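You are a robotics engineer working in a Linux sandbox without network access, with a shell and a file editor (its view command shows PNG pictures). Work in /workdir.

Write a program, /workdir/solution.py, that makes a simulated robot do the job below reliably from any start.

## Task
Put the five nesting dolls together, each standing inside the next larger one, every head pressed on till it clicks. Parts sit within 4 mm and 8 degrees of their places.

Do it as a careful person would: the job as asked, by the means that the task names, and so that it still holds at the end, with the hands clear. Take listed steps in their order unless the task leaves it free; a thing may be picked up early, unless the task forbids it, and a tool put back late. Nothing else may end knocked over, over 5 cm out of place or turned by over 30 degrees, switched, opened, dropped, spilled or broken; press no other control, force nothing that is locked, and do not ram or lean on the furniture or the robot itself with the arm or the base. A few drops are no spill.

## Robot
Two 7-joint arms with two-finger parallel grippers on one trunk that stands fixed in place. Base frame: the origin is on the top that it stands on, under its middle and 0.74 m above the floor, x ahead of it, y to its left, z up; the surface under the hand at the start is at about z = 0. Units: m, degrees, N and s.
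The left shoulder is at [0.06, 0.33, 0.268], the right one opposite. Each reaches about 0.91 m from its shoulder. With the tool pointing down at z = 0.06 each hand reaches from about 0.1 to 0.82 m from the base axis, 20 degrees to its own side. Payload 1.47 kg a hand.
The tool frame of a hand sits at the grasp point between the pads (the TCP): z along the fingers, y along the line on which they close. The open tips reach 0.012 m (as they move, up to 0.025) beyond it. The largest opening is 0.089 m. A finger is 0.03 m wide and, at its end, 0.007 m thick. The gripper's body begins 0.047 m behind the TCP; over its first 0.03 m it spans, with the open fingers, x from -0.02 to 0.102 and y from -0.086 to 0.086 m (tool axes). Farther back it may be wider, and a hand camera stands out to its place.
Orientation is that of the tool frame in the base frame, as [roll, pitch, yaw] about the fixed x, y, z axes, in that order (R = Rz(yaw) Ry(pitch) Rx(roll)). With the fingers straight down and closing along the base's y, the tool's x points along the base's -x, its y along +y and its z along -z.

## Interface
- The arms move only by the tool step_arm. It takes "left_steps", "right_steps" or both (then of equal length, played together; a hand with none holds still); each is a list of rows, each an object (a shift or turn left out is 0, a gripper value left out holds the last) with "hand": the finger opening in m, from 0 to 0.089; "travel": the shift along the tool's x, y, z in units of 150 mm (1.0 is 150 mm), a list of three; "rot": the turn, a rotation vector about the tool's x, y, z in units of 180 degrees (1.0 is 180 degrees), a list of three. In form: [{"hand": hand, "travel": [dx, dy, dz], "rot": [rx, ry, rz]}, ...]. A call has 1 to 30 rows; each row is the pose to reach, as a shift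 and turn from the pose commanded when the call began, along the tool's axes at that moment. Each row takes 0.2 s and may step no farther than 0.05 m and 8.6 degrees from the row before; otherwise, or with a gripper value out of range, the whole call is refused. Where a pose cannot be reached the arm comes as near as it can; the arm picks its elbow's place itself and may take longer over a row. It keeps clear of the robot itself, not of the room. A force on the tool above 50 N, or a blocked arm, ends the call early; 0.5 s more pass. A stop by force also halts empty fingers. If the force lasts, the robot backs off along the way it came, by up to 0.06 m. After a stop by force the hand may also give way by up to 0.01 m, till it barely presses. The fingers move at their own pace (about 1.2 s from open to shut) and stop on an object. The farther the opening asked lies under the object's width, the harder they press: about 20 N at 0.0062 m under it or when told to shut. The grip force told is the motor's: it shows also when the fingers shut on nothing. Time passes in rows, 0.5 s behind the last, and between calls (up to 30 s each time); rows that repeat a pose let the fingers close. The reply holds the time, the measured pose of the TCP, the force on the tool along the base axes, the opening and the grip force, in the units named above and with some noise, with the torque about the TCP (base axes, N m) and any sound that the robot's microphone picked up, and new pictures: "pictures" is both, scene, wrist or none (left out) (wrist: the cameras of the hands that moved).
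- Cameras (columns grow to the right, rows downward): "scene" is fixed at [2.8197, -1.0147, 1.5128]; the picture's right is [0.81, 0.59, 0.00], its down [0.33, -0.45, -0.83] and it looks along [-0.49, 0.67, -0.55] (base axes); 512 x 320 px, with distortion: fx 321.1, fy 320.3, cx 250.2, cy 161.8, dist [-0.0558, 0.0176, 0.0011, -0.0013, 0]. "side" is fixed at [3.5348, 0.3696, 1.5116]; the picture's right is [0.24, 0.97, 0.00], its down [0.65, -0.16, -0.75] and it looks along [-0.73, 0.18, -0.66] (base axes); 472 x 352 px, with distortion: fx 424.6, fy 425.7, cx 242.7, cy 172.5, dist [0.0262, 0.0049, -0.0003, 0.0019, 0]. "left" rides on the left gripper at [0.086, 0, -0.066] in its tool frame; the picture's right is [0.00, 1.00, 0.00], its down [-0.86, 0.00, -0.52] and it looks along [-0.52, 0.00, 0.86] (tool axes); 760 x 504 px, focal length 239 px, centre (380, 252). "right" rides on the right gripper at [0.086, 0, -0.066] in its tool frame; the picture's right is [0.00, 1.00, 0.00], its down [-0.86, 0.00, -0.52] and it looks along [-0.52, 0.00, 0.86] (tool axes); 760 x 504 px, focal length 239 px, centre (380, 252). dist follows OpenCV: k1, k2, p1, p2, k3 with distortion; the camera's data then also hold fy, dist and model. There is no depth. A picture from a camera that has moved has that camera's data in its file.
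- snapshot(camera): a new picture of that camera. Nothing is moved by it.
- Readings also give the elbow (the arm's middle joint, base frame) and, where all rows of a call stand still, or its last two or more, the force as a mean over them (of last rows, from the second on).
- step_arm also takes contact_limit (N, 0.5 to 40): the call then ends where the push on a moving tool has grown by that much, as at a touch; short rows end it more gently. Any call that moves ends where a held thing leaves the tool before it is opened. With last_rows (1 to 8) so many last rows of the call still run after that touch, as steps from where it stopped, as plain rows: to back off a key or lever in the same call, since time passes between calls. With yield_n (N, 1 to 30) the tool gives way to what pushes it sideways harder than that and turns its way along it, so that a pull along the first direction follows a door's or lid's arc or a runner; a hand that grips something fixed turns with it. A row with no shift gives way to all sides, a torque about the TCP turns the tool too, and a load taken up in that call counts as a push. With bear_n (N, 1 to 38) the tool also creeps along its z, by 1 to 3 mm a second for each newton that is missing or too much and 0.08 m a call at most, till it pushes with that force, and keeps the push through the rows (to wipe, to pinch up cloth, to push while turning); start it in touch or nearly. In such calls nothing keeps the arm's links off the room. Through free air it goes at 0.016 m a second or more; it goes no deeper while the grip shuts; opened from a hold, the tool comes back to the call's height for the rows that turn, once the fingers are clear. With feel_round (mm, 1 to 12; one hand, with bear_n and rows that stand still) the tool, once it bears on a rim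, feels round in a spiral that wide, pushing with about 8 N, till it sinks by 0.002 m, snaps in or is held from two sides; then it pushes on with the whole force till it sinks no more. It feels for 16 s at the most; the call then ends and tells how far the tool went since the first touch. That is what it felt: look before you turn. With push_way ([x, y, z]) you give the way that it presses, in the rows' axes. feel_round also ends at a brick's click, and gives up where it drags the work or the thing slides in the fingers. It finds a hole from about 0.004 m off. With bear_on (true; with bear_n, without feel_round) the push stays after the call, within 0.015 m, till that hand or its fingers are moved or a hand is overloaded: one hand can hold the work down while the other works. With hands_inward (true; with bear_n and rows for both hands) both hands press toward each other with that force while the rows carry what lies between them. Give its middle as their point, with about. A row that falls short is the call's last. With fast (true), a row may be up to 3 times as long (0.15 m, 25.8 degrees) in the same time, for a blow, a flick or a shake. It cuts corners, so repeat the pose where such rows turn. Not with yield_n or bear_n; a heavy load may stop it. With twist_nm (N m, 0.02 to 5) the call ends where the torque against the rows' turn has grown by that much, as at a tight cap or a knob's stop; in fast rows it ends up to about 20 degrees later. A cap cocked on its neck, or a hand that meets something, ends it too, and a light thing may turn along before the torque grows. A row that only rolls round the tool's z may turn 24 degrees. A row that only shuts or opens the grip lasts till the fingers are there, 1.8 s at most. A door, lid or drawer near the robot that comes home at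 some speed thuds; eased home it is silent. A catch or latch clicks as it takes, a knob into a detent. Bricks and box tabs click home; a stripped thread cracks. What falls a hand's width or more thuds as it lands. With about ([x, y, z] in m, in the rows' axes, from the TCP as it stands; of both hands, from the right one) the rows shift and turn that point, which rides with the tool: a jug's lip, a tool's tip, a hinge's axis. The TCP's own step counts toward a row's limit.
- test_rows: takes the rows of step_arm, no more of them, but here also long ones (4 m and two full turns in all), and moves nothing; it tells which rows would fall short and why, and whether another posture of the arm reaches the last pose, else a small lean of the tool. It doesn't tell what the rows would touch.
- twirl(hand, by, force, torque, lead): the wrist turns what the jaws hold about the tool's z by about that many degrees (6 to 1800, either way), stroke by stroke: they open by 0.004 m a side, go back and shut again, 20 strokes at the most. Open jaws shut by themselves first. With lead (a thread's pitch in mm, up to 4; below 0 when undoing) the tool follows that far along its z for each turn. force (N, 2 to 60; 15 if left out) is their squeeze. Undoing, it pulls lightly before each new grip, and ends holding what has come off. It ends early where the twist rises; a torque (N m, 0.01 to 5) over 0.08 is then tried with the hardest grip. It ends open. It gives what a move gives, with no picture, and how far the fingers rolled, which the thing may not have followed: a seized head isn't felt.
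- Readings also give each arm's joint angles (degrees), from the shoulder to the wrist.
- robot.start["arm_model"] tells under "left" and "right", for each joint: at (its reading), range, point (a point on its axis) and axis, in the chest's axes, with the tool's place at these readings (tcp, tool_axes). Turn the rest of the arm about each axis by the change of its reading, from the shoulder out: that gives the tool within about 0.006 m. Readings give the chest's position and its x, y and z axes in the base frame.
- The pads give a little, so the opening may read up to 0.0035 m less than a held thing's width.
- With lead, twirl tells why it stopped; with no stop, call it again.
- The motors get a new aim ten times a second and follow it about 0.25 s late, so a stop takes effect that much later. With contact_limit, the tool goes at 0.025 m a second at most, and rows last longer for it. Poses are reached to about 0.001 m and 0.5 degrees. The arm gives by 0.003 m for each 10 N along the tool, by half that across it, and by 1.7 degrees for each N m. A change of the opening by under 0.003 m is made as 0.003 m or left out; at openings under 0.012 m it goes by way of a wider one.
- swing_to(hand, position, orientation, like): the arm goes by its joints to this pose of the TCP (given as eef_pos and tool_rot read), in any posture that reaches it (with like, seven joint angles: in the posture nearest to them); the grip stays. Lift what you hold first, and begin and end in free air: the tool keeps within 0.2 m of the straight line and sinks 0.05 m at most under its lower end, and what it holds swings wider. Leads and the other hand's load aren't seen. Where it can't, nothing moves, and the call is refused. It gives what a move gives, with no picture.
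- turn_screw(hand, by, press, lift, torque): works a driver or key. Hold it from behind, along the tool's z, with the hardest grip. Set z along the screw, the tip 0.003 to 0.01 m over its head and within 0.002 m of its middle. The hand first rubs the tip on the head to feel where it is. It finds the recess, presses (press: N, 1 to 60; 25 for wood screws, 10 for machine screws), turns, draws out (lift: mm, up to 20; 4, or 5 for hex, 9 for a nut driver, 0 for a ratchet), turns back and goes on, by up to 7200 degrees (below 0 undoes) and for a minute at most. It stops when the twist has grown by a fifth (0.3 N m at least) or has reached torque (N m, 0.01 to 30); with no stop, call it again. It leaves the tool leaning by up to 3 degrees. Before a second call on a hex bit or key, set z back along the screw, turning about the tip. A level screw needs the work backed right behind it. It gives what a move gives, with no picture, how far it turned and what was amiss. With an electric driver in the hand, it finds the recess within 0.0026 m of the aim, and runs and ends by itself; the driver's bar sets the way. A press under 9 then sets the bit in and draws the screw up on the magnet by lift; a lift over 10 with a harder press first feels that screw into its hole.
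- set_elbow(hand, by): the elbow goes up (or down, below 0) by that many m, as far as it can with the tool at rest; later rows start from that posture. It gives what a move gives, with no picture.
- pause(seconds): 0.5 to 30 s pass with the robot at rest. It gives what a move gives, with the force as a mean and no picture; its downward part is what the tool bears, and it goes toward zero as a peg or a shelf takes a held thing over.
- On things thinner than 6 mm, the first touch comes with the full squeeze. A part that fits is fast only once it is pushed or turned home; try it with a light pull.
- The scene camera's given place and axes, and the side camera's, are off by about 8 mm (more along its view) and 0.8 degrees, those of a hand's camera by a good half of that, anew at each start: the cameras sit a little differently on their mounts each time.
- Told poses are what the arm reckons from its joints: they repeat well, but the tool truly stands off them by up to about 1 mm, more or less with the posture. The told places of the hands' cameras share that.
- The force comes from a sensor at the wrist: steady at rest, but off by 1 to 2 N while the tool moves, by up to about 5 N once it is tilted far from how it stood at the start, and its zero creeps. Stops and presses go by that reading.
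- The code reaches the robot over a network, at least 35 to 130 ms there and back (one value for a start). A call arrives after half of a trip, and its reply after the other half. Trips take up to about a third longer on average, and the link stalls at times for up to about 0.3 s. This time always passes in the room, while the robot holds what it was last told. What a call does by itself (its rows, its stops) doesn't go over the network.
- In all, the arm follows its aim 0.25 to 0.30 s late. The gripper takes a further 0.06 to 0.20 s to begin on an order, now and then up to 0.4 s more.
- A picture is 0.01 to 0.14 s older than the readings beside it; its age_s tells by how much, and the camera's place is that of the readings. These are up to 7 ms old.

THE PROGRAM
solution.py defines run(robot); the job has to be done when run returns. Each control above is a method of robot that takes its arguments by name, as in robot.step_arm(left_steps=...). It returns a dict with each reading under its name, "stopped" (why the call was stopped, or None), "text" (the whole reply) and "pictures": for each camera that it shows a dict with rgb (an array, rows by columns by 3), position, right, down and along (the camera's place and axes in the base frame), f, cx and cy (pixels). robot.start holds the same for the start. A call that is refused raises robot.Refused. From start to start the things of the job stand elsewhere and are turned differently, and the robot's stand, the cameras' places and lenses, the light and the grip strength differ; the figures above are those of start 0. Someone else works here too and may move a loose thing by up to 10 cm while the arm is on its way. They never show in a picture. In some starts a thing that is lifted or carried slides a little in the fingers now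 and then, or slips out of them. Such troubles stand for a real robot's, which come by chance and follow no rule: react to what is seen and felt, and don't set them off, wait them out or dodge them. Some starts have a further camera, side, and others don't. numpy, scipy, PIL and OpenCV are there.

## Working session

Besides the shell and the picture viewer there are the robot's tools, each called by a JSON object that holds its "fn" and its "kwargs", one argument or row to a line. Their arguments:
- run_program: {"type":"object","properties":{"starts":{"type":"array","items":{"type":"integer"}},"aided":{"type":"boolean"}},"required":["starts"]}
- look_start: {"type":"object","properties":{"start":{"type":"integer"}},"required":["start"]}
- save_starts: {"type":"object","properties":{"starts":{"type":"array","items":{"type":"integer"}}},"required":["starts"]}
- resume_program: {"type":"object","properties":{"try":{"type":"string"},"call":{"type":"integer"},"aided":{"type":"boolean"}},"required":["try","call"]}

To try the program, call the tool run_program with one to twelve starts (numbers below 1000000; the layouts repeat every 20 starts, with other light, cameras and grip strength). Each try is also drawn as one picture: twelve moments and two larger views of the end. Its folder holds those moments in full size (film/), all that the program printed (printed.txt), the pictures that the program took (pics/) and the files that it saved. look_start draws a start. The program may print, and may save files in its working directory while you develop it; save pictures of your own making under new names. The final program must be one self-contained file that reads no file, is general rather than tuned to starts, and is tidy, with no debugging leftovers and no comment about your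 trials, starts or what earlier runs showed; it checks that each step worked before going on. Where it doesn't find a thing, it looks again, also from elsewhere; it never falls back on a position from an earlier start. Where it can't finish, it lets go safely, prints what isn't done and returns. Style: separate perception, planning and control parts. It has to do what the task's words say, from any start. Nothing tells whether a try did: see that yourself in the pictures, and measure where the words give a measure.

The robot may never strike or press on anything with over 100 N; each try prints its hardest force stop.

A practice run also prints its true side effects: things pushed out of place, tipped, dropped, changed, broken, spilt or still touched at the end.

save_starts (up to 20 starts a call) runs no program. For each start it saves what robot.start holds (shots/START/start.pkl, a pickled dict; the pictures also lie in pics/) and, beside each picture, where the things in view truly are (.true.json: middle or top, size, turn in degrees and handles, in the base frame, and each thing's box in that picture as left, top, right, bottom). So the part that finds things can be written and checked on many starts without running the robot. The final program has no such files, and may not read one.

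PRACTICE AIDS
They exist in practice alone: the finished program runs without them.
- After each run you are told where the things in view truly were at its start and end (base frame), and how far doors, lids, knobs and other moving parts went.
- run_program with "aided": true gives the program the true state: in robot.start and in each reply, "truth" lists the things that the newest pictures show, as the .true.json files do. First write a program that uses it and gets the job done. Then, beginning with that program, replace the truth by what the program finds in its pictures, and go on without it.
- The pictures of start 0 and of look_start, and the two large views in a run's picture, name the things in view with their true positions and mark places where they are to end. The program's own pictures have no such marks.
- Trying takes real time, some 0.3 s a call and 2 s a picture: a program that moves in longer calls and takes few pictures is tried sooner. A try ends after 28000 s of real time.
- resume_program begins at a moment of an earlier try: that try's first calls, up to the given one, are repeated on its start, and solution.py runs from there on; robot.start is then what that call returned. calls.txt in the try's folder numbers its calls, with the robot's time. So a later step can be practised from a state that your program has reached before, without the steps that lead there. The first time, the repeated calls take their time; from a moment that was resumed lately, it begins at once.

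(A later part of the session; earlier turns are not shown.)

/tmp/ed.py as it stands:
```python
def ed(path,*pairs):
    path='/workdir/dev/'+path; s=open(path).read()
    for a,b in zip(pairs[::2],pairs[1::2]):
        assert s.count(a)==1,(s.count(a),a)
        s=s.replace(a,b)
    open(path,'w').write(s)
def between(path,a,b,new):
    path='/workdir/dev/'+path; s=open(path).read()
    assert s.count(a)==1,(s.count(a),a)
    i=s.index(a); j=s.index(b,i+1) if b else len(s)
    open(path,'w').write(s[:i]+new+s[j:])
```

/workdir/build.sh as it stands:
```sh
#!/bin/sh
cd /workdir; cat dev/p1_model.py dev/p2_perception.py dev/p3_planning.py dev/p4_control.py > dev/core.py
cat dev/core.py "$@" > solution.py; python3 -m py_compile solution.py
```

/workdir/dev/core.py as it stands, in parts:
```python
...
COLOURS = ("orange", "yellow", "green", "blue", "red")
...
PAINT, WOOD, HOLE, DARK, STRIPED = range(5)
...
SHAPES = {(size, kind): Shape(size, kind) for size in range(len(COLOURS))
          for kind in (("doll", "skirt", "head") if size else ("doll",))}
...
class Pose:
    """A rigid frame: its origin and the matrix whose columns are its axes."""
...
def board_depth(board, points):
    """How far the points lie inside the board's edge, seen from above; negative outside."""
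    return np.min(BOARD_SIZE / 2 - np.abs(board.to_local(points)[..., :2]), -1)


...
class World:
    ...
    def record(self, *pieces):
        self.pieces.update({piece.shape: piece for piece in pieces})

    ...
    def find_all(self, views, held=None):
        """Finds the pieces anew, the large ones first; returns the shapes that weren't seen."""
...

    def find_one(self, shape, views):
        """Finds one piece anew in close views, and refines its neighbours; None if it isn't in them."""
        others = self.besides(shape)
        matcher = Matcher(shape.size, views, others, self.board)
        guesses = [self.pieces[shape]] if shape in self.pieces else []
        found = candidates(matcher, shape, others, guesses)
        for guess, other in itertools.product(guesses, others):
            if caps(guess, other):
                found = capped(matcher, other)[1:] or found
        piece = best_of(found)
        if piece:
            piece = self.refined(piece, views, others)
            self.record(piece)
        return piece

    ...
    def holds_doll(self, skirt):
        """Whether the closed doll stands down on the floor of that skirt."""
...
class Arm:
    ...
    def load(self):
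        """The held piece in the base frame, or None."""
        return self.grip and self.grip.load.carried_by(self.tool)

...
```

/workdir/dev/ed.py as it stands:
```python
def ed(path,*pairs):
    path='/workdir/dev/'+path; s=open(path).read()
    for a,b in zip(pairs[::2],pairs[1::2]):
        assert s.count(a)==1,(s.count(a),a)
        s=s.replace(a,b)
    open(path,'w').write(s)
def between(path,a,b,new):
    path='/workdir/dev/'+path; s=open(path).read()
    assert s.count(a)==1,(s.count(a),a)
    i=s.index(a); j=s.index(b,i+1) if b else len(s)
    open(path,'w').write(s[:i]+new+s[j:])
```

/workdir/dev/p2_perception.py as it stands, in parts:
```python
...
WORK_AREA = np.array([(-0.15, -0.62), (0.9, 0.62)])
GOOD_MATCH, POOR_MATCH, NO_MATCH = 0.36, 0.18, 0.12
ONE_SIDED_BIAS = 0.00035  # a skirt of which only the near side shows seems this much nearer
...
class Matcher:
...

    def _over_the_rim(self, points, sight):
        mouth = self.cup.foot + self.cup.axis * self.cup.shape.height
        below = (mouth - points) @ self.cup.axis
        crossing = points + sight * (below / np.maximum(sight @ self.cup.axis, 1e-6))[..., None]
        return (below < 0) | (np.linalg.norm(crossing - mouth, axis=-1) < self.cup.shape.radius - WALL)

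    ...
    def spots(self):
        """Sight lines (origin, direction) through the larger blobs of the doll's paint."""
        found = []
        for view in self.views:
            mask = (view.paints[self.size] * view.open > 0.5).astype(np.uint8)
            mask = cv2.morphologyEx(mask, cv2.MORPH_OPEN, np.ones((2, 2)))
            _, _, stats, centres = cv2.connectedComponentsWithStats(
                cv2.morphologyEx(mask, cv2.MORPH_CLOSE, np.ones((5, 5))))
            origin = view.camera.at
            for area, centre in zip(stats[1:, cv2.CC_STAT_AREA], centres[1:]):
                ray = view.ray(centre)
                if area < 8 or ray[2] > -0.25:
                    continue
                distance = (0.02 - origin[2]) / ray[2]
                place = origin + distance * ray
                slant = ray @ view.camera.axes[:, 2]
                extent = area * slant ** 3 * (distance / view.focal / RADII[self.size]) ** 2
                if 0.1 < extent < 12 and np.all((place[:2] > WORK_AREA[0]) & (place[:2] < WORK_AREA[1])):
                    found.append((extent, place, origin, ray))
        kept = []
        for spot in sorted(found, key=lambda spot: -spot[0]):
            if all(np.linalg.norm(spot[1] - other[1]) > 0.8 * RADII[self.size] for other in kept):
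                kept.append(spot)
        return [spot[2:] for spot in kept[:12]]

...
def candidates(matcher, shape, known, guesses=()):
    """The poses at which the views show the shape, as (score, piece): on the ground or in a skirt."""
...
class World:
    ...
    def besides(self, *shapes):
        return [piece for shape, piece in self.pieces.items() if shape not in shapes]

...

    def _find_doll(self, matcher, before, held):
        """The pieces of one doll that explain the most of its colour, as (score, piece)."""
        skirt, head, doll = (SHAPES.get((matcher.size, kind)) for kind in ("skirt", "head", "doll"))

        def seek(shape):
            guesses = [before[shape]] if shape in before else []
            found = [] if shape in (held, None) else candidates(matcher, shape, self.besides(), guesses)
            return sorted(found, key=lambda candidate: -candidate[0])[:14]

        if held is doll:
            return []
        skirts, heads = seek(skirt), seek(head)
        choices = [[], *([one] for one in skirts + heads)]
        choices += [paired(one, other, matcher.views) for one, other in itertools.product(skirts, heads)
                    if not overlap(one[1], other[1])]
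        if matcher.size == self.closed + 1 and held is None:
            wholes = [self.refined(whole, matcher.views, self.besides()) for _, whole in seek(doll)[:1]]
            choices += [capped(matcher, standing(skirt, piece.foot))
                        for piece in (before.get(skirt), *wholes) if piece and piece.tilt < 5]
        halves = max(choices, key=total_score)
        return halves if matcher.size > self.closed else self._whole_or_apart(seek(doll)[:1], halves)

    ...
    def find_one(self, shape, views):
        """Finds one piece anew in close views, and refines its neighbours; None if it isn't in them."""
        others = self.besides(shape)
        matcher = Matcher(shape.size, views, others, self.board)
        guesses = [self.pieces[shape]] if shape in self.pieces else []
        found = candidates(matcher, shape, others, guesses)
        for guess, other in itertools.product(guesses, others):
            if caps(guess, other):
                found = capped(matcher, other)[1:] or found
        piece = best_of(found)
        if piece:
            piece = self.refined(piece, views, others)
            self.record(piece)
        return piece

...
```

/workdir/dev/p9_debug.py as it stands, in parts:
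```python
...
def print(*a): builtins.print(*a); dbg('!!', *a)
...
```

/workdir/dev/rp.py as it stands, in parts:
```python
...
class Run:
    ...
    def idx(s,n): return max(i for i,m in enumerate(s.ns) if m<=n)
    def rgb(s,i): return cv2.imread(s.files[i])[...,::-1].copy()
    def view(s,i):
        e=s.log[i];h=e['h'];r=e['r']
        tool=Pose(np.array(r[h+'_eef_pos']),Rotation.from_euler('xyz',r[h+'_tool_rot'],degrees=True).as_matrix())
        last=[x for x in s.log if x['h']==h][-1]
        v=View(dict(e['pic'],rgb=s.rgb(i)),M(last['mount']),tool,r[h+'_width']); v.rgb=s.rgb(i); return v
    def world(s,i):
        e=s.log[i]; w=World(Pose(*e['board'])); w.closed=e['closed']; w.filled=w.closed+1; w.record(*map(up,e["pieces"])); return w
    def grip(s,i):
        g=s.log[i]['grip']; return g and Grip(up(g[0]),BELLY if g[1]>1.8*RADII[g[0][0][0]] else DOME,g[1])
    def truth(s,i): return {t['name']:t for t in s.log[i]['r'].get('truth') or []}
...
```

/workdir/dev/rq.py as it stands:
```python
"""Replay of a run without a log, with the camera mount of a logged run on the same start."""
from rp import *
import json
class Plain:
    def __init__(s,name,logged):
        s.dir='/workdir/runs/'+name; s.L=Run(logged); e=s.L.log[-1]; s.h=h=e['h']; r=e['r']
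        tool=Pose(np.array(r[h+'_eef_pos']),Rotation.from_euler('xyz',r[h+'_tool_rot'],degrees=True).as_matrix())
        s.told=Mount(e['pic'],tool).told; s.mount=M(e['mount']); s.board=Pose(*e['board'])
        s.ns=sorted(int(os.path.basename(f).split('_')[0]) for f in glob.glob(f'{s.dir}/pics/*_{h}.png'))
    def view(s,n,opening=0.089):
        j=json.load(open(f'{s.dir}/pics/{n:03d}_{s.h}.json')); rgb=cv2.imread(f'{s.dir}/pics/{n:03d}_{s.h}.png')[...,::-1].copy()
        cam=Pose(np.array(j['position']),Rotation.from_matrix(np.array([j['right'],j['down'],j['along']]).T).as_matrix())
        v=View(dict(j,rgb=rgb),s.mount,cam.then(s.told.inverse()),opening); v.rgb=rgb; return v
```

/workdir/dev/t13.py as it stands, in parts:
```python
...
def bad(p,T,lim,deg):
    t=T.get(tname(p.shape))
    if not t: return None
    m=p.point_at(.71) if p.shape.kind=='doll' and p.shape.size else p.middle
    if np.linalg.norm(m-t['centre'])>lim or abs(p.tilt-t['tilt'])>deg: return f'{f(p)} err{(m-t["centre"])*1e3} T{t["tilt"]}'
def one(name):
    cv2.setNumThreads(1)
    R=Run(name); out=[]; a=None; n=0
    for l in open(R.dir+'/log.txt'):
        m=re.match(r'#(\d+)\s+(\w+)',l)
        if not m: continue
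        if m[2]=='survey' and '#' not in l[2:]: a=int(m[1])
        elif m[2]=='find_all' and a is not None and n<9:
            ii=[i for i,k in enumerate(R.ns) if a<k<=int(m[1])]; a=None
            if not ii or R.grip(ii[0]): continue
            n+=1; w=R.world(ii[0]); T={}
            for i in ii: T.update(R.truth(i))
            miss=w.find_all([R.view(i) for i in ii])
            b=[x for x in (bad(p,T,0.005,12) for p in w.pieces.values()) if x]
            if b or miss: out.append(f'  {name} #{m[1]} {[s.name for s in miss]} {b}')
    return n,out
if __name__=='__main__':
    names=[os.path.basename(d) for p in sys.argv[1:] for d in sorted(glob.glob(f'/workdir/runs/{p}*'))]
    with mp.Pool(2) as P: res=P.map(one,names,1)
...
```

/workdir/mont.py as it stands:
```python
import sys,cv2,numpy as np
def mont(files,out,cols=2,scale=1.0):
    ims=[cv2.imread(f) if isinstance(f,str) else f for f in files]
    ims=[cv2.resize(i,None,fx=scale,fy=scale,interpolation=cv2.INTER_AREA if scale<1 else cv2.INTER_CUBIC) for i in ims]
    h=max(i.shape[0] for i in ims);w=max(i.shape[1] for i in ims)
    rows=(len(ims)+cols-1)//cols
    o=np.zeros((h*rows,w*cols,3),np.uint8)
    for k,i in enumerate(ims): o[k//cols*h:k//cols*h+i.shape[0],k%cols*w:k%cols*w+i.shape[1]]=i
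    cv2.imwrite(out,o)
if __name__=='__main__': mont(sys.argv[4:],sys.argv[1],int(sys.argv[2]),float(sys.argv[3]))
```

View /workdir/v/b.png

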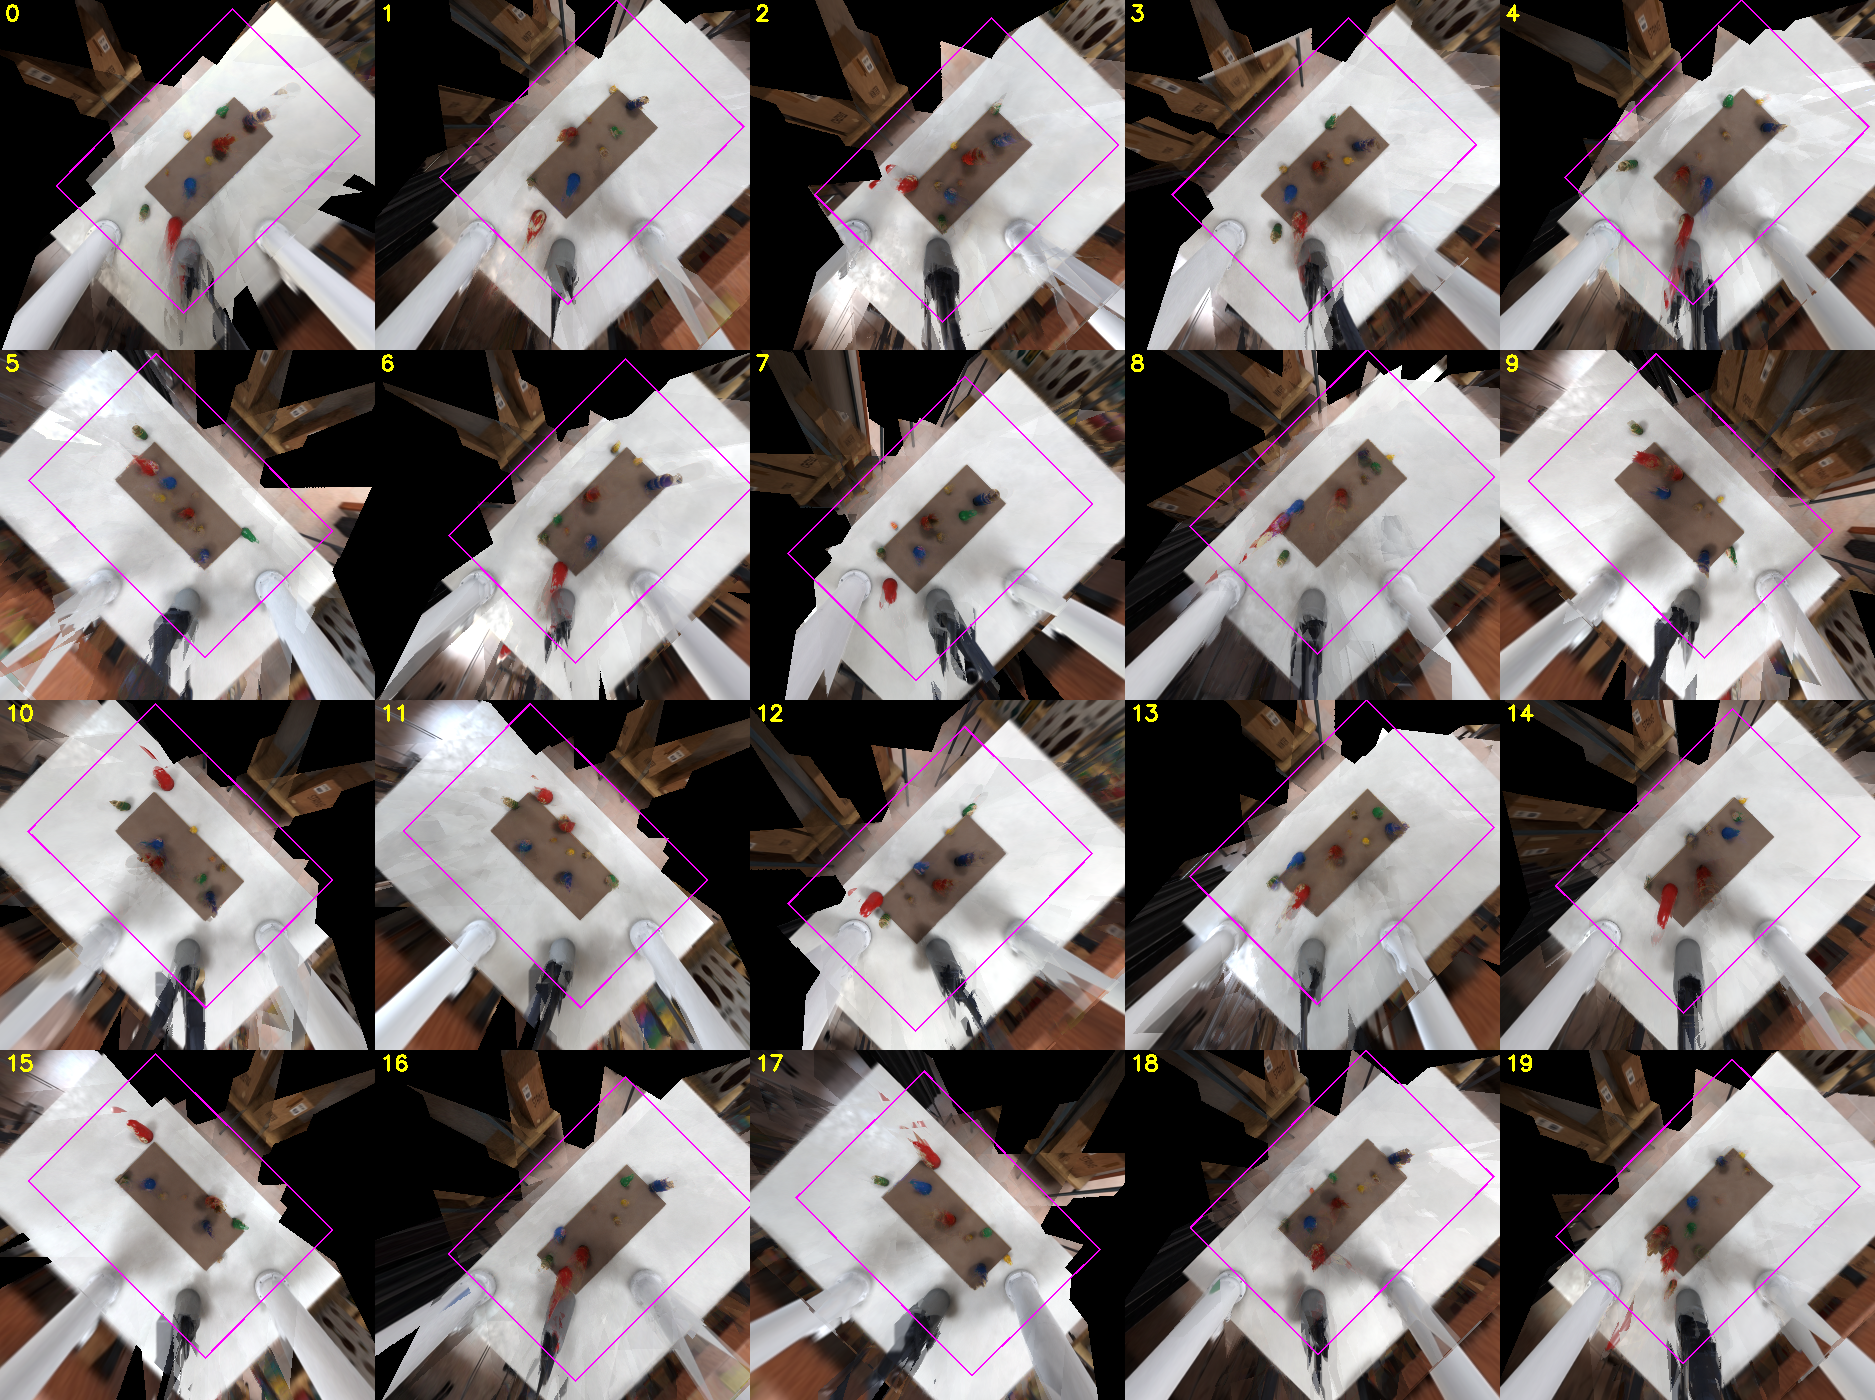

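```bash
cd /workdir && cat > /tmp/j.py <<'E'
import sys; sys.path.insert(0,'/workdir/dev')
from rp import *
out=[]
for d in sorted(glob.glob('/workdir/runs/*/log.pkl')):
    L=pickle.load(open(d,'rb'))
    if not L or not L[-1].get('board'): continue
    B=Pose(*L[-1]['board'])
    ds=[(round(float(board_depth(B,np.array(t['centre']))),3),t['name'],d.split('/')[-2]) for e in L for t in e['r'].get('truth') or []]
    if ds: out.append(min(ds))
print(sorted(out)[:10])
E
./py /tmp/j.py; cat > dev/t16.py <<'E'
"""Regression of close inspections and of surveys (with and without prior) against the truth."""
from t13 import *
import time
def one(name):
    cv2.setNumThreads(1); R=Run(name); out=[]; cnt=[0,0,0]; a=None; shape=None
    for l in open(R.dir+'/log.txt'):
        m=re.match(r'#(\d+)\s+(\w+) ?(\w*) ?(\w*)',l)
        if not m: continue
        if m[2]=='inspect': a=int(m[1]); shape=SHAPES[COLOURS.index(m[3]),m[4]]
        elif m[2]=='survey': a=int(m[1]); shape=None
        elif m[2] in ('find_one','find_all') and a is not None:
            ii=[i for i,k in enumerate(R.ns) if a<k<=int(m[1])]; a=None
            if not ii or R.grip(ii[0]): continue
            w=R.world(ii[0]); T={}
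            for i in ii: T.update(R.truth(i))
            nxt=SHAPES.get((w.closed+1,'skirt'))
            if m[2]=='find_one' and shape is nxt and shape in w.pieces:
                vs=[R.view(i) for i in ii]; fill=w.holds_doll(w.pieces[shape]); cnt[0]+=1
                p=w.find_one(shape,vs); b=bad(p,T,0.0025,5) if p else 'None'
                if b: out.append(f'one {name} #{m[1]} filled={fill} {b}')
                if fill:
                    cnt[1]+=1; w=R.world(ii[0]); d=SHAPES[w.closed,'doll']
                    for s in (shape,d): w.record(replace(w.pieces[s],middle=w.pieces[s].middle+(0.09,0,0)))
                    del w.pieces[d]
                    p=w.find_one(shape,vs); b=bad(p,T,0.0025,5) if p else 'None'
                    if b: out.append(f'moved {name} #{m[1]} {b}')
            elif m[2]=='find_all' and shape is None and cnt[2]<5:
                cnt[2]+=1; w.pieces.clear(); miss=w.find_all([R.view(i) for i in ii])
                b=[x for x in (bad(p,T,0.005,12) for p in w.pieces.values()) if x]
                if b or miss: out.append(f'all {name} #{m[1]} {[s.name for s in miss]} {b}')
    return cnt,out
if __name__=='__main__':
    names=[os.path.basename(d) for p in sys.argv[1:] for d in sorted(glob.glob(f'/workdir/runs/{p}*'))]
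    with mp.Pool(2) as P: res=P.map(one,names,1)
    print(np.sum([n for n,_ in res],0),'skirt inspections, filled ones, surveys')
    for l in sorted(sum((o for _,o in res),[])): print(re.sub(' +',' ',l)[:200])
E
time ./py dev/t16.py 012 016 017 022 023 027 > /tmp/t16_old.txt; cat /tmp/t16_old.txt
```

```text
[380 179  73] skirt inspections, filled ones, surveys
all 012_start50 #104 [] ['orange doll[ 337.7 -136.4 25.3] t12.7 err[-0.3 -0.4 -0.7] T0']
all 012_start50 #133 [] ['orange doll[ 338.6 -136.2 26. ] t13.5 err[ 0.6 -0.2 -0. ] T0']
all 012_start50 #162 [] ['orange doll[ 338.4 -137.2 26.6] t12.9 err[ 0.4 -1.2 0.6] T0']
all 016_start61 #454 ['blue doll', 'red skirt'] ['red head[433.5 -61.7 52.6] t13.7 err[ 3.5 -4.7 -51.4] T25']
all 016_start61 #469 ['blue doll', 'red skirt'] ['red head[432. -62.7 52.5] t15.1 err[ 2. -5.7 -51.5] T25']
all 016_start70 #312 ['blue doll'] ['red skirt[350.3 4.7 40.9] t173.4 err[-1.7 0.7 4.9] T0']
all 016_start71 #268 ['blue skirt'] []
all 016_start71 #371 ['red skirt'] ['blue doll[458.8 14.3 53.4] t0.0 err[-1.2 3.3 -5. ] T0']
all 017_start80 #146 ['yellow skirt'] ['yellow head[417.4 -11. 24.3] t69.3 err[ -5.6 0. -11.7] T57', 'orange doll[ 50.5 -597.2 3.7] t87.6 err[-357.5 -581.2 -22.3] T4']
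all 017_start80 #213 [] ['yellow doll[166.6 170.8 29.1] t5.6 err[-6.2 4.2 -9.8] T22']
all 017_start84 #256 ['yellow doll', 'green skirt'] ['green head[279.9 252.8 13.5] t81.0 err[ 0.9 -2.2 -36.5] T0']
all 017_start85 #188 [] ['green skirt[664.5 183.4 17.1] t0.0 err[7.5 7.4 0.1] T0', 'green head[668.5 183.4 48.3] t13.2 err[-0.5 1.4 -2.7] T32', 'yellow doll[664.5 183.4 28. ] t0.0 err[ 5.5 8.4 -0.9] T
all 023_start7 #398 ['red skirt'] []
moved 012_start42 #297 None
moved 012_start45 #300 None
moved 012_start46 #287 None
moved 012_start50 #379 None
moved 012_start51 #309 None
moved 012_start54 #309 None
moved 012_start55 #227 None
moved 012_start55 #317 red skirt[628.1 94.9 34.9] t52.3 err[234.1 152.9 -1.1] T0
moved 016_start69 #431 None
moved 016_start70 #318 None
moved 016_start74 #311 None
moved 016_start75 #322 None
moved 016_start75 #508 None
moved 016_start76 #411 red skirt[205. -82.6 41. ] t171.7 err[-1. 0.4 5. ] T0
moved 017_start80 #439 None
moved 017_start84 #406 None
moved 022_start464424 #328 None
moved 023_start0 #292 red skirt[ 2.1 -437.2 27.9] t84.2 err[-421.9 -322.2 -8.1] T0
moved 023_start19 #250 None
moved 023_start19 #316 None
moved 023_start464424 #271 None
moved 023_start7 #364 None
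moved 023_start7 #404 red skirt[315.8 46.7 34.7] t172.6 err[-0.2 -2.3 -1.3] T0
moved 023_start919509 #300 None
moved 027_start219249 #299 NoneTraceback (most recent call last):
  File "/tmp/j.py", line 6, in <module>
    if not L or not L[-1].get('board'): continue
                    ^^^^^^^^^
AttributeError: 'tuple' object has no attribute 'get'

real	4m44.674s
user	9m20.320s
sys	0m2.951s
```

```bash
cd /workdir && sed -i "s#runs/\*/log.pkl#runs/0[12]*/log.pkl#" /tmp/j.py && ./py /tmp/j.py; cat > /tmp/g.py <<'E'
import sys; sys.path.insert(0,'/workdir/dev')
from ed import *
ed('p2_perception.py',
'''GOOD_MATCH, POOR_MATCH, NO_MATCH''','''MAX_STRAY = 0.25  # pieces are sought this far round the board; beyond that begins the rest of the room
GOOD_MATCH, POOR_MATCH, NO_MATCH''',
'''    def _over_the_rim(self, points, sight):
''','''    def filled(self):
        """A matcher for a skirt whose hollow is taken up by the next smaller doll."""
        matcher = copy.copy(self)
        matcher.evidence = [evidence.copy() for evidence in self.evidence]
        for view, evidence in zip(self.views, matcher.evidence):
            inner, own = view.paints[self.size - 1], view.paints[self.size]
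            evidence[..., HOLE] = (0.4 * inner - 0.15 * view.plain - 0.6 * own) * view.open
        return matcher

    def _over_the_rim(self, points, sight):
''',
'''0.1 < extent < 12 and np.all((place[:2] > WORK_AREA[0]) & (place[:2] < WORK_AREA[1])):''',
'''0.1 < extent < 12 and board_depth(self.board, place) > -MAX_STRAY:''',
'''            found = [] if shape in (held, None) else candidates(matcher, shape, self.besides(), guesses)
''','''            found = [] if shape in (held, None) else self._candidates(matcher, shape, guesses)
''',
'''    def _find_doll(self, matcher, before, held):
''','''    def _candidates(self, matcher, shape, guesses):
        """The candidates for a shape near the board; the skirt that is next in turn may be filled."""
        known = self.besides(shape)
        found = candidates(matcher, shape, known, guesses)
        if shape is SHAPES.get((self.closed + 1, "skirt")):
            found += [entry for entry in candidates(matcher.filled(), shape, known, guesses) if entry[1].tilt < 30]
        return [(score, piece) for score, piece in found if board_depth(self.board, piece.middle) > -MAX_STRAY]

    def _find_doll(self, matcher, before, held):
''',
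'''        found = candidates(matcher, shape, others, guesses)
''','''        found = self._candidates(matcher, shape, guesses)
''')
E
./py /tmp/g.py; ./build.sh; ./py /tmp/h.py | grep "one\|all"; time ./py dev/t16.py 012 016 017 022 023 027 > /tmp/t16_new.txt; cat /tmp/t16_new.txt
```

```text
[(-0.612, 'battery', '011_start0'), (-0.588, 'book', '013_start65'), (-0.497, 'sponge', '023_start19'), (-0.222, 'carousel vane', '013_start64'), (-0.221, 'carousel vane', '012_start56'), (-0.221, 'carousel vane', '016_start76'), (-0.22, 'carousel vane', '012_start44'), (-0.22, 'carousel vane', '022_start464424'), (-0.22, 'carousel vane', '023_start464424'), (-0.218, 'carousel vane', '012_start48')]
  one red skirt[498.4  36.4  35.3] t0.0 []
  one red skirt[498.9  36.6  35.6] t0.0 []
  all [] ['red skirt[498.7  36.5  35.5] t0.0', 'red head[548.  131.3  43.4] t0.0', 'blue doll[496.2  35.   58.6] t7.2']
  all, no prior [] ['red skirt[498.7  36.5  35.5] t0.0', 'red head[548.  131.3  43.4] t0.0', 'blue doll[496.   34.8  58.7] t7.8']
  all [] ['red skirt[498.7  36.3  35.6] t0.0', 'red head[547.5 131.6  43. ] t0.0', 'blue doll[495.6  34.4  58.6] t8.3']
  all, no prior [] ['red skirt[498.5  36.3  35.6] t0.0', 'red head[547.5 131.6  43. ] t0.0', 'blue doll[495.8  34.6  58.5] t7.7']
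  all [] ['red skirt[498.3  36.6  35.2] t0.0', 'red head[547.5 131.6  43. ] t0.0', 'blue doll[498.1  37.1  58.2] t1.8']
  all, no prior [] ['red skirt[498.4  36.5  35.3] t0.0', 'red head[547.5 131.7  43. ] t0.0', 'blue doll[498.1  36.9  58.3] t1.6']
  all [] ['red skirt[498.7  36.4  35.2] t0.0', 'red head[547.9 131.2  43. ] t0.0', 'blue doll[496.3  35.3  58.1] t6.5']
  all, no prior [] ['red skirt[498.7  36.4  35.2] t0.0', 'red head[547.9 131.2  43. ] t0.0', 'blue doll[495.9  35.   58.1] t7.6']
  all [] ['red skirt[498.6  36.4  35.5] t0.0', 'red head[547.9 131.2  43.3] t0.0', 'blue doll[498.6  37.1  58.5] t1.3']
  all, no prior [] ['red skirt[498.6  36.4  35.6] t0.0', 'red head[547.8 131.2  43.3] t0.0', 'blue doll[498.6  37.1  58.4] t1.4']
[380 179  73] skirt inspections, filled ones, surveys
all 012_start50 #104 [] ['orange doll[ 337.7 -136.3 25.3] t13.0 err[-0.3 -0.3 -0.7] T0']
all 012_start50 #162 [] ['orange doll[ 338.4 -137.2 26.6] t13.2 err[ 0.4 -1.2 0.6] T0']
all 016_start61 #454 ['blue doll', 'red skirt'] ['red head[433.5 -61.7 52.6] t13.7 err[ 3.5 -4.7 -51.4] T25']
all 016_start61 #469 ['blue doll', 'red skirt'] ['red head[432. -62.7 52.5] t15.1 err[ 2. -5.7 -51.5] T25']
all 017_start80 #146 ['orange doll', 'yellow skirt'] ['yellow head[417.4 -11. 24.3] t69.3 err[ -5.6 0. -11.7] T57']
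all 017_start80 #213 [] ['yellow doll[166.9 170.7 29.1] t5.9 err[-6. 4.2 -9.9] T22']
all 017_start84 #256 ['yellow doll', 'green skirt'] ['green head[279.9 252.8 13.5] t81.0 err[ 0.9 -2.2 -36.5] T0']
all 017_start85 #188 [] ['green skirt[664.5 183.4 17.1] t0.0 err[7.5 7.4 0.1] T0', 'green head[668.5 183.4 48.3] t13.2 err[-0.5 1.4 -2.7] T32', 'yellow doll[664.5 183.4 28. ] t0.0 err[ 5.5 8.4 -0.9] T
moved 012_start55 #227 None
moved 027_start219249 #299 None
real	5m30.327s
user	10m50.947s
sys	0m3.200s
```

```bash
cd /workdir && sed -i "s/or \[\]\]/or [] if 'doll' in t['name']]/" /tmp/j.py && ./py /tmp/j.py; ./py - <<'E'
import pickle
L=pickle.load(open('/workdir/runs/013_start64/log.pkl','rb'))
print({t['name']:t['centre'] for e in L for t in e['r'].get('truth') or [] if 'doll' not in t['name']})
E
time ./py dev/t13.py 012 013 015 016 017 020 022 023
```

```text
[(-0.097, 'green doll head', '023_start464424'), (-0.097, 'orange baby doll', '012_start44'), (-0.096, 'green doll head', '022_start464424'), (-0.095, 'orange baby doll', '013_start64'), (-0.095, 'orange baby doll', '017_start84'), (-0.086, 'red doll head', '013_start61'), (-0.084, 'red doll head', '012_start41'), (-0.084, 'red doll head', '015_start61'), (-0.084, 'red doll head', '016_start61'), (-0.082, 'orange baby doll', '016_start69')]
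{'brown work board': [0.392, -0.117, 0.004], 'carousel vane': [0.654, -0.52, -0.325], 'green work board': [0.41, -0.389, -0.337]}
152 surveys
 012_start50 #104 [] ['orange doll[ 337.7 -136.3 25.3] t12.6 err[-0.3 -0.3 -0.7] T0']
 012_start50 #133 [] ['orange doll[ 338.7 -136.3 26. ] t12.9 err[ 0.7 -0.3 -0. ] T0']
 012_start50 #162 [] ['orange doll[ 338.4 -137.1 26.7] t12.3 err[ 0.4 -1.1 0.7] T0']
 013_start57 #308 ['red head'] []
 013_start57 #342 ['red head'] ['blue skirt[ 132.4 -168.7 28.8] t0.0 err[-3.6 5.3 -0.2] T0', 'blue head[ 133.5 -170.4 69.4] t3.6 err[-2.5 3.6 -5.6] T0', 'green doll[ 132.4 -168.7 45.2] t0.0 err[-4.6 5.3 -0.4] T0']
 013_start57 #376 ['green doll', 'blue skirt', 'red head'] ['blue head[ 132.9 -171.5 37.7] t89.1 err[ -3.1 2.5 -37.3] T0']
 013_start57 #410 ['green doll', 'blue skirt', 'red head'] ['blue head[ 132.9 -171.9 38.7] t88.9 err[ -3.1 2.1 -36.3] T0']
 013_start57 #444 ['green doll', 'blue skirt', 'red head'] ['blue head[ 132.2 -171.5 36.5] t86.7 err[ -3.8 2.5 -38.5] T0']
 013_start57 #478 ['green doll', 'blue skirt', 'red head'] ['blue head[ 132.9 -171.9 39. ] t89.7 err[ -3.1 2.1 -36. ] T0']
 013_start57 #512 ['green doll', 'blue skirt', 'red head'] ['blue head[ 132.8 -171.9 38.5] t88.8 err[ -3.2 2.1 -36.5] T0']
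 013_start57 #546 ['green doll', 'blue skirt', 'red head'] ['blue head[ 132.6 -171.9 38.3] t89.4 err[ -3.4 2.1 -36.7] T0']
 015_start61 #230 [] ['yellow head[ 414.8 -143.5 43.4] t40.3 err[ 3.8 -1.5 5.4] T47']
 015_start66 #145 [] ['orange doll[ 548.3 -213.8 26. ] t12.4 err[ 1.3 -0.8 -0. ] T0']
 017_start80 #213 [] ['yellow doll[166.9 170.7 29.1] t5.9 err[-6. 4.2 -9.9] T22']
 017_start84 #256 [] ['green head[279.3 249.4 51.4] t12.1 err[ 0.3 -5.6 1.4] T0']
 017_start85 #188 [] ['green head[669.4 184.3 46.5] t29.7 err[ 0.4 2.3 -4.5] T32']
real	5m16.106s
user	10m19.484s
sys	0m3.513s
```

```bash
cd /workdir && cp dev/final_v3.py dev/core.py && ./py dev/t13.py 013_start57 015_start66 017_start84 017_start85 | cut -c1-170; ./build.sh; ./lg 013_start57 285 312 | cut -c1-150 | head -40; ./py - <<'E'
import sys; sys.path.insert(0,'/workdir/dev')
from rp import *
R=Run('013_start57'); i=R.idx(308)
mont([R.rgb(k)[...,::-1].copy() for k in (i-2,i-1,i)],'/workdir/v/b.png',3)
E
```

```text
24 surveys
 013_start57 #308 ['red head'] []
 013_start57 #342 ['red head'] ['blue skirt[ 132.4 -168.7 28.8] t0.0 err[-3.6 5.3 -0.2] T0', 'blue head[ 133.5 -170.4 69.4] t3.6 err[-2.5 3.6 -5.6] T0', 'green doll[ 132.
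 013_start57 #376 ['green doll', 'blue skirt', 'red head'] ['blue head[ 132.9 -171.5 37.7] t89.1 err[ -3.1 2.5 -37.3] T0']
 013_start57 #410 ['green doll', 'blue skirt', 'red head'] ['blue head[ 132.9 -171.9 38.7] t88.9 err[ -3.1 2.1 -36.3] T0']
 013_start57 #444 ['green doll', 'blue skirt', 'red head'] ['blue head[ 132.2 -171.5 36.5] t86.7 err[ -3.8 2.5 -38.5] T0']
 013_start57 #478 ['green doll', 'blue skirt', 'red head'] ['blue head[ 132.9 -171.9 39. ] t89.7 err[ -3.1 2.1 -36. ] T0']
 013_start57 #512 ['green doll', 'blue skirt', 'red head'] ['blue head[ 132.8 -171.9 38.5] t88.8 err[ -3.2 2.1 -36.5] T0']
 013_start57 #546 ['green doll', 'blue skirt', 'red head'] ['blue head[ 132.6 -171.9 38.3] t89.4 err[ -3.4 2.1 -36.7] T0']
 015_start66 #145 [] ['orange doll[ 548.3 -213.8 26. ] t12.4 err[ 1.3 -0.8 -0. ] T0']
 017_start84 #256 [] ['green head[279.3 249.4 51.4] t12.1 err[ 0.3 -5.6 1.4] T0']
 017_start85 #188 [] ['green head[669.4 184.3 46.5] t29.7 err[ 0.4 2.3 -4.5] T32']
#286 find_one -> blue head[207.9 -63.9 33.7] t0.0 (err[-0.1 0.1 -0.3] T0)
#287 pick blue head[207.9 -63.9 33.7] t0.0 (err[-0.1 0.1 -0.3] T0) grip(p0 foot[0. 0. 49.2]) <[207.9 -63.9 55.8] h-75 l0>
#293 press_on blue skirt
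INJECT drop [0.1363, -0.1734, 0.1414]
!! Looking again: the blue head slipped out of the fingers.
#298 recover
#299 survey
#308 find_all -> missing [green doll,blue skirt,red head]#3 board <[307.9 -40.4 7. ] h45 l0>
 blue head[133.5 -161.1 26.9] t88.9 (err[-2.5 12.9 -48.1] T0)
 test: left hand would fall short: row 1, 2, 3, 4 (row 1: the arm would meet the other arm; short by 0.062 m and 2.0 degrees; no clear posture reaches
 test: left hand would fall short: row 1, 2, 3, 4 (row 1: the arm would meet the other arm; short by 0.049 m and 4.0 degrees; no clear posture reaches
 test: left hand would fall short: row 1, 2, 3, 4 (row 1: the arm would meet the other arm; short by 0.046 m and 3.0 degrees; no clear posture reaches
```

View /workdir/v/b.png

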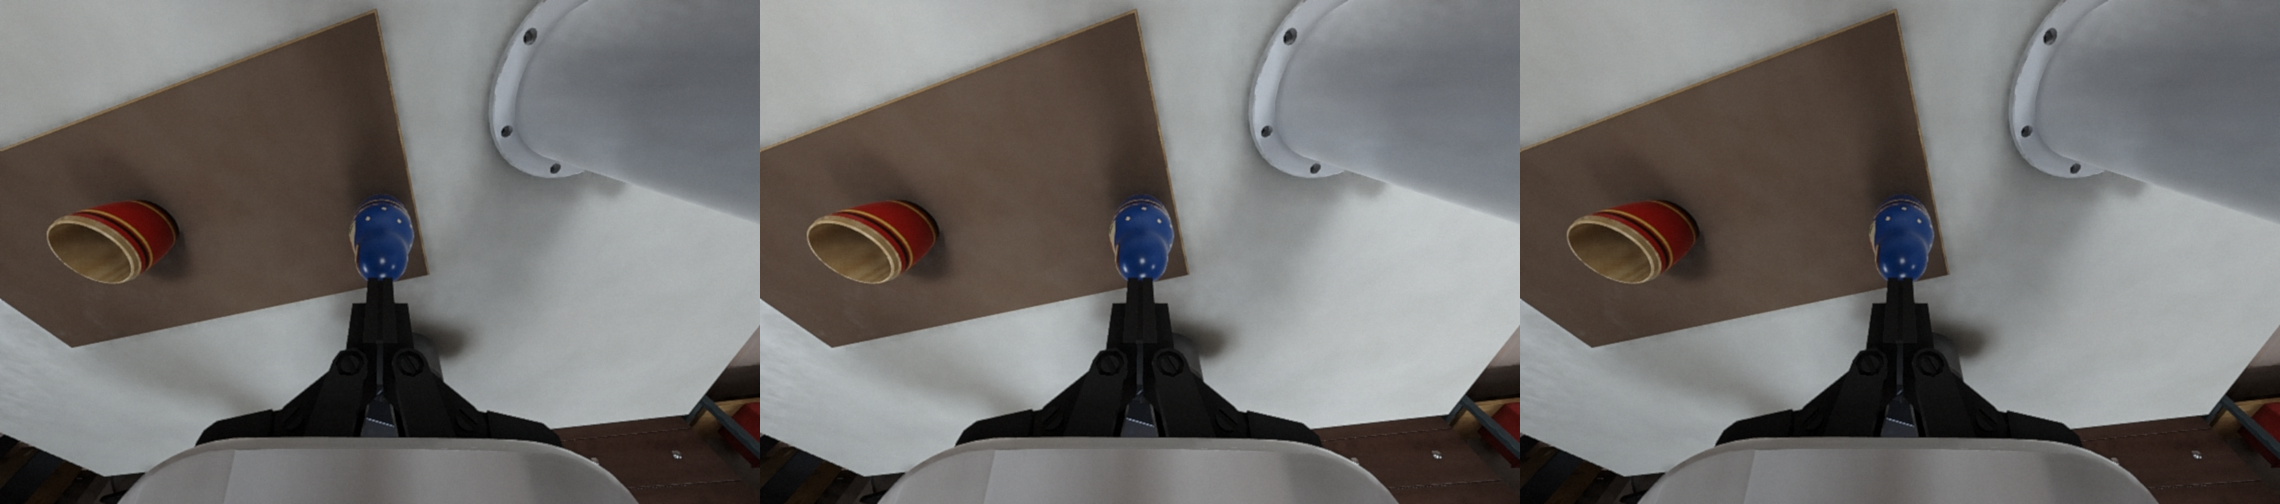

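```bash
cd /workdir && grep -B4 "stopped on its way" runs/0{12,13,15,16,17,20,22,23}*/log.txt | cut -c1-260 | head -30; cat dev/p10_inject.py dev/p11_inject.py; tail -22 runs/016_start70/solution.py | head -4
```

```text
runs/013_start60/log.txt-#179      t266.3 [0.1706, 0.1729, 0.0925] F [0.0, 0.2, 6.4] w 0.0 21.6  ['heard: snap'] [105, 20, -29, 117, 14, 44, -7]
runs/013_start60/log.txt-!! Looking again: the green head slipped out of the fingers.
runs/013_start60/log.txt-#179 recover
runs/013_start60/log.txt-#180      t267.6 [0.1699, 0.1718, 0.1269] F [0.3, 0.6, -0.6] w 0.0 22.8 stopped in row 3 (right hand): the held thing left the tool; the commanded pose is now the [] [106, 17, -30, 115, 11, 49, -5]
runs/013_start60/log.txt:!! Looking again: the arm was stopped on its way.
--
runs/017_start73/log.txt-INJECT drop [0.4037, -0.0939, 0.1235]
runs/017_start73/log.txt-!! Looking again: the red head slipped out of the fingers.
runs/017_start73/log.txt-#385 recover
runs/017_start73/log.txt-#386      t560.1 [0.4033, -0.0936, 0.1878] F [-0.2, 0.0, 0.2] w 0.0 22.5 stopped in row 3 (right hand): the held thing left the tool; the commanded pose is now the [] [33, -7, 1, 132, 0, 55, 4]
runs/017_start73/log.txt:!! Looking again: the arm was stopped on its way.
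--
runs/017_start80/log.txt-INJECT drop [0.4216, -0.1149, 0.1238]
runs/017_start80/log.txt-!! Looking again: the red head slipped out of the fingers.
runs/017_start80/log.txt-#466 recover
runs/017_start80/log.txt-#467      t683.8 [0.4214, -0.1155, 0.1887] F [0.8, -0.2, -0.2] w 0.0 18.8 stopped in row 3 (right hand): the held thing left the tool; the commanded pose is now the [] [24, -6, 6, 131, 0, 55, 0]
runs/017_start80/log.txt:!! Looking again: the arm was stopped on its way.
--
runs/017_start84/log.txt-INJECT drop [0.3232, 0.0127, 0.1248]
runs/017_start84/log.txt-!! Looking again: the red head slipped out of the fingers.
runs/017_start84/log.txt-#432 recover
runs/017_start84/log.txt-#433      t641.2 [0.3231, 0.0131, 0.1874] F [0.4, -0.4, 0.4] w 0.0 15.8 stopped in row 3 (right hand): the held thing left the tool; the commanded pose is now the [] [37, -4, 14, 129, 1, 55, -8]
runs/017_start84/log.txt:!! Looking again: the arm was stopped on its way.
# ---- development only: extra drops, to practise the recovery
_get = _Rob.__getattr__; _drops = [0]; _rng = []
def _inject(s, name):
    f = _get(s, name)
    if name != 'step_arm': return f
    if not _rng: _rng.append(np.random.default_rng(int(s.start['pictures']['left']['rgb'].sum())))
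    def g(**k):
        arm = _J[0].arm; key = arm and arm.side + '_steps'
        if arm and arm.grip and not k.get('pictures') and _drops[0] < 4 and _rng[0].random() < 0.009 * len(k[key]) * (0.3 if k.get('contact_limit') else 1.5):
            _drops[0] += 1
            r = f(**dict(k, **{key: k[key][:_rng[0].integers(1, len(k[key]) + 1)]}))
            if r['stopped'] or 'heard' in r['text']: return r
            dbg('INJECT drop', r[arm.side + '_eef_pos'])
            f(**{key: [{'hand': min(0.089, r[arm.side + '_width'] + 0.012)}] * 2})
            f(**{key: [{'travel': [0, 0, -0.2]}] * 2})
            return f(**{key: [{'hand': 0.0}] * 3})
        return f(**k)
    return g
_Rob.__getattr__ = _inject
MAX_SETBACKS, MAX_STEPS = 12, 45
# ---- development only: lets each part go once, somewhere over its skirt
_get = _Rob.__getattr__; _done = set(); _rng = []
def _inject(s, name):
    f = _get(s, name)
    if name != 'step_arm': return f
    if not _rng: _rng.append(np.random.default_rng(int(s.start['pictures']['left']['rgb'].sum())))
    def g(**k):
        j = _J[0]; arm = j.arm; key = arm and arm.side + '_steps'
        if arm and arm.grip and k.get('contact_limit') == TOUCH_FORCE and arm.grip.load.shape not in _done and arm.grip.load.shape.kind != 'skirt' and arm.load.lowest > 0.025:
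            if _rng[0].random() < (0.6 if arm.grip.load.shape.kind == 'head' else 0.2):
                _done.add(arm.grip.load.shape)
                r = f(**{key: [{'travel': (np.r_[_rng[0].normal(0, 0.002, 2), 0] / 0.15).tolist()}] * 2})
                dbg('INJECT drop', r[arm.side + '_eef_pos'])
                f(**{key: [{'hand': min(0.089, r[arm.side + '_width'] + 0.012)}] * 2})
                f(**{key: [{'travel': [0, 0, -0.2]}] * 2})
                return f(**{key: [{'hand': 0.0}] * 3})
        return f(**k)
    return g
_Rob.__getattr__ = _inject
MAX_SETBACKS, MAX_STEPS = 12, 45
        pickle.dump(_R, open('log.pkl', 'wb')); dbg('real %.0f cpu %.0f pictures %d' % (time.time()-t0, time.process_time(), len(_R)))
MAX_SETBACKS, MAX_STEPS = 7, 30
# ---- development only: extra drops, to practise the recovery
_get = _Rob.__getattr__; _drops = [0]; _rng = []
```

```bash
cd /workdir && ls && ls dev && cat build.sh && wc -l solution.py dev/p*.py && cat dev/p10_inject.py dev/p11_inject.py
```

```text
__pycache__
build.sh
dev
lg
mont.py
pics
py
runs
shots
solution.py
start0
tr.py
v
cal.pkl
col.py
core.py
ds.py
ed.py
final_v1.py
final_v2.py
final_v3.py
lib0.py
lv.py
p10_inject.py
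p11_inject.py
p12_twist.py
p1_model.py
p2_perception.py
p3_planning.py
p4_control.py
p9_debug.py
rect.py
rp.py
rq.py
shapefit.py
t1.py
t10.py
t11.py
t12.py
t13.py
t14.py
t15.py
t16.py
t2.py
t3.py
t4.py
t5.py
t6.py
t7.py
t8.py
t9.py
x_park.py
#!/bin/sh
cd /workdir; cat dev/p1_model.py dev/p2_perception.py dev/p3_planning.py dev/p4_control.py > dev/core.py
cat dev/core.py "$@" > solution.py; python3 -m py_compile solution.py
  2033 solution.py
    20 dev/p10_inject.py
    20 dev/p11_inject.py
     6 dev/p12_twist.py
   340 dev/p1_model.py
   693 dev/p2_perception.py
   358 dev/p3_planning.py
   642 dev/p4_control.py
    69 dev/p9_debug.py
  4181 total
# ---- development only: extra drops, to practise the recovery
_get = _Rob.__getattr__; _drops = [0]; _rng = []
def _inject(s, name):
    f = _get(s, name)
    if name != 'step_arm': return f
    if not _rng: _rng.append(np.random.default_rng(int(s.start['pictures']['left']['rgb'].sum())))
    def g(**k):
        arm = _J[0].arm; key = arm and arm.side + '_steps'
        if arm and arm.grip and not k.get('pictures') and _drops[0] < 4 and _rng[0].random() < 0.009 * len(k[key]) * (0.3 if k.get('contact_limit') else 1.5):
            _drops[0] += 1
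            r = f(**dict(k, **{key: k[key][:_rng[0].integers(1, len(k[key]) + 1)]}))
            if r['stopped'] or 'heard' in r['text']: return r
            dbg('INJECT drop', r[arm.side + '_eef_pos'])
            f(**{key: [{'hand': min(0.089, r[arm.side + '_width'] + 0.012)}] * 2})
            f(**{key: [{'travel': [0, 0, -0.2]}] * 2})
            return f(**{key: [{'hand': 0.0}] * 3})
        return f(**k)
    return g
_Rob.__getattr__ = _inject
MAX_SETBACKS, MAX_STEPS = 12, 45
# ---- development only: lets each part go once, somewhere over its skirt
_get = _Rob.__getattr__; _done = set(); _rng = []
def _inject(s, name):
    f = _get(s, name)
    if name != 'step_arm': return f
    if not _rng: _rng.append(np.random.default_rng(int(s.start['pictures']['left']['rgb'].sum())))
    def g(**k):
        j = _J[0]; arm = j.arm; key = arm and arm.side + '_steps'
        if arm and arm.grip and k.get('contact_limit') == TOUCH_FORCE and arm.grip.load.shape not in _done and arm.grip.load.shape.kind != 'skirt' and arm.load.lowest > 0.025:
            if _rng[0].random() < (0.6 if arm.grip.load.shape.kind == 'head' else 0.2):
                _done.add(arm.grip.load.shape)
                r = f(**{key: [{'travel': (np.r_[_rng[0].normal(0, 0.002, 2), 0] / 0.15).tolist()}] * 2})
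                dbg('INJECT drop', r[arm.side + '_eef_pos'])
                f(**{key: [{'hand': min(0.089, r[arm.side + '_width'] + 0.012)}] * 2})
                f(**{key: [{'travel': [0, 0, -0.2]}] * 2})
                return f(**{key: [{'hand': 0.0}] * 3})
        return f(**k)
    return g
_Rob.__getattr__ = _inject
MAX_SETBACKS, MAX_STEPS = 12, 45
```

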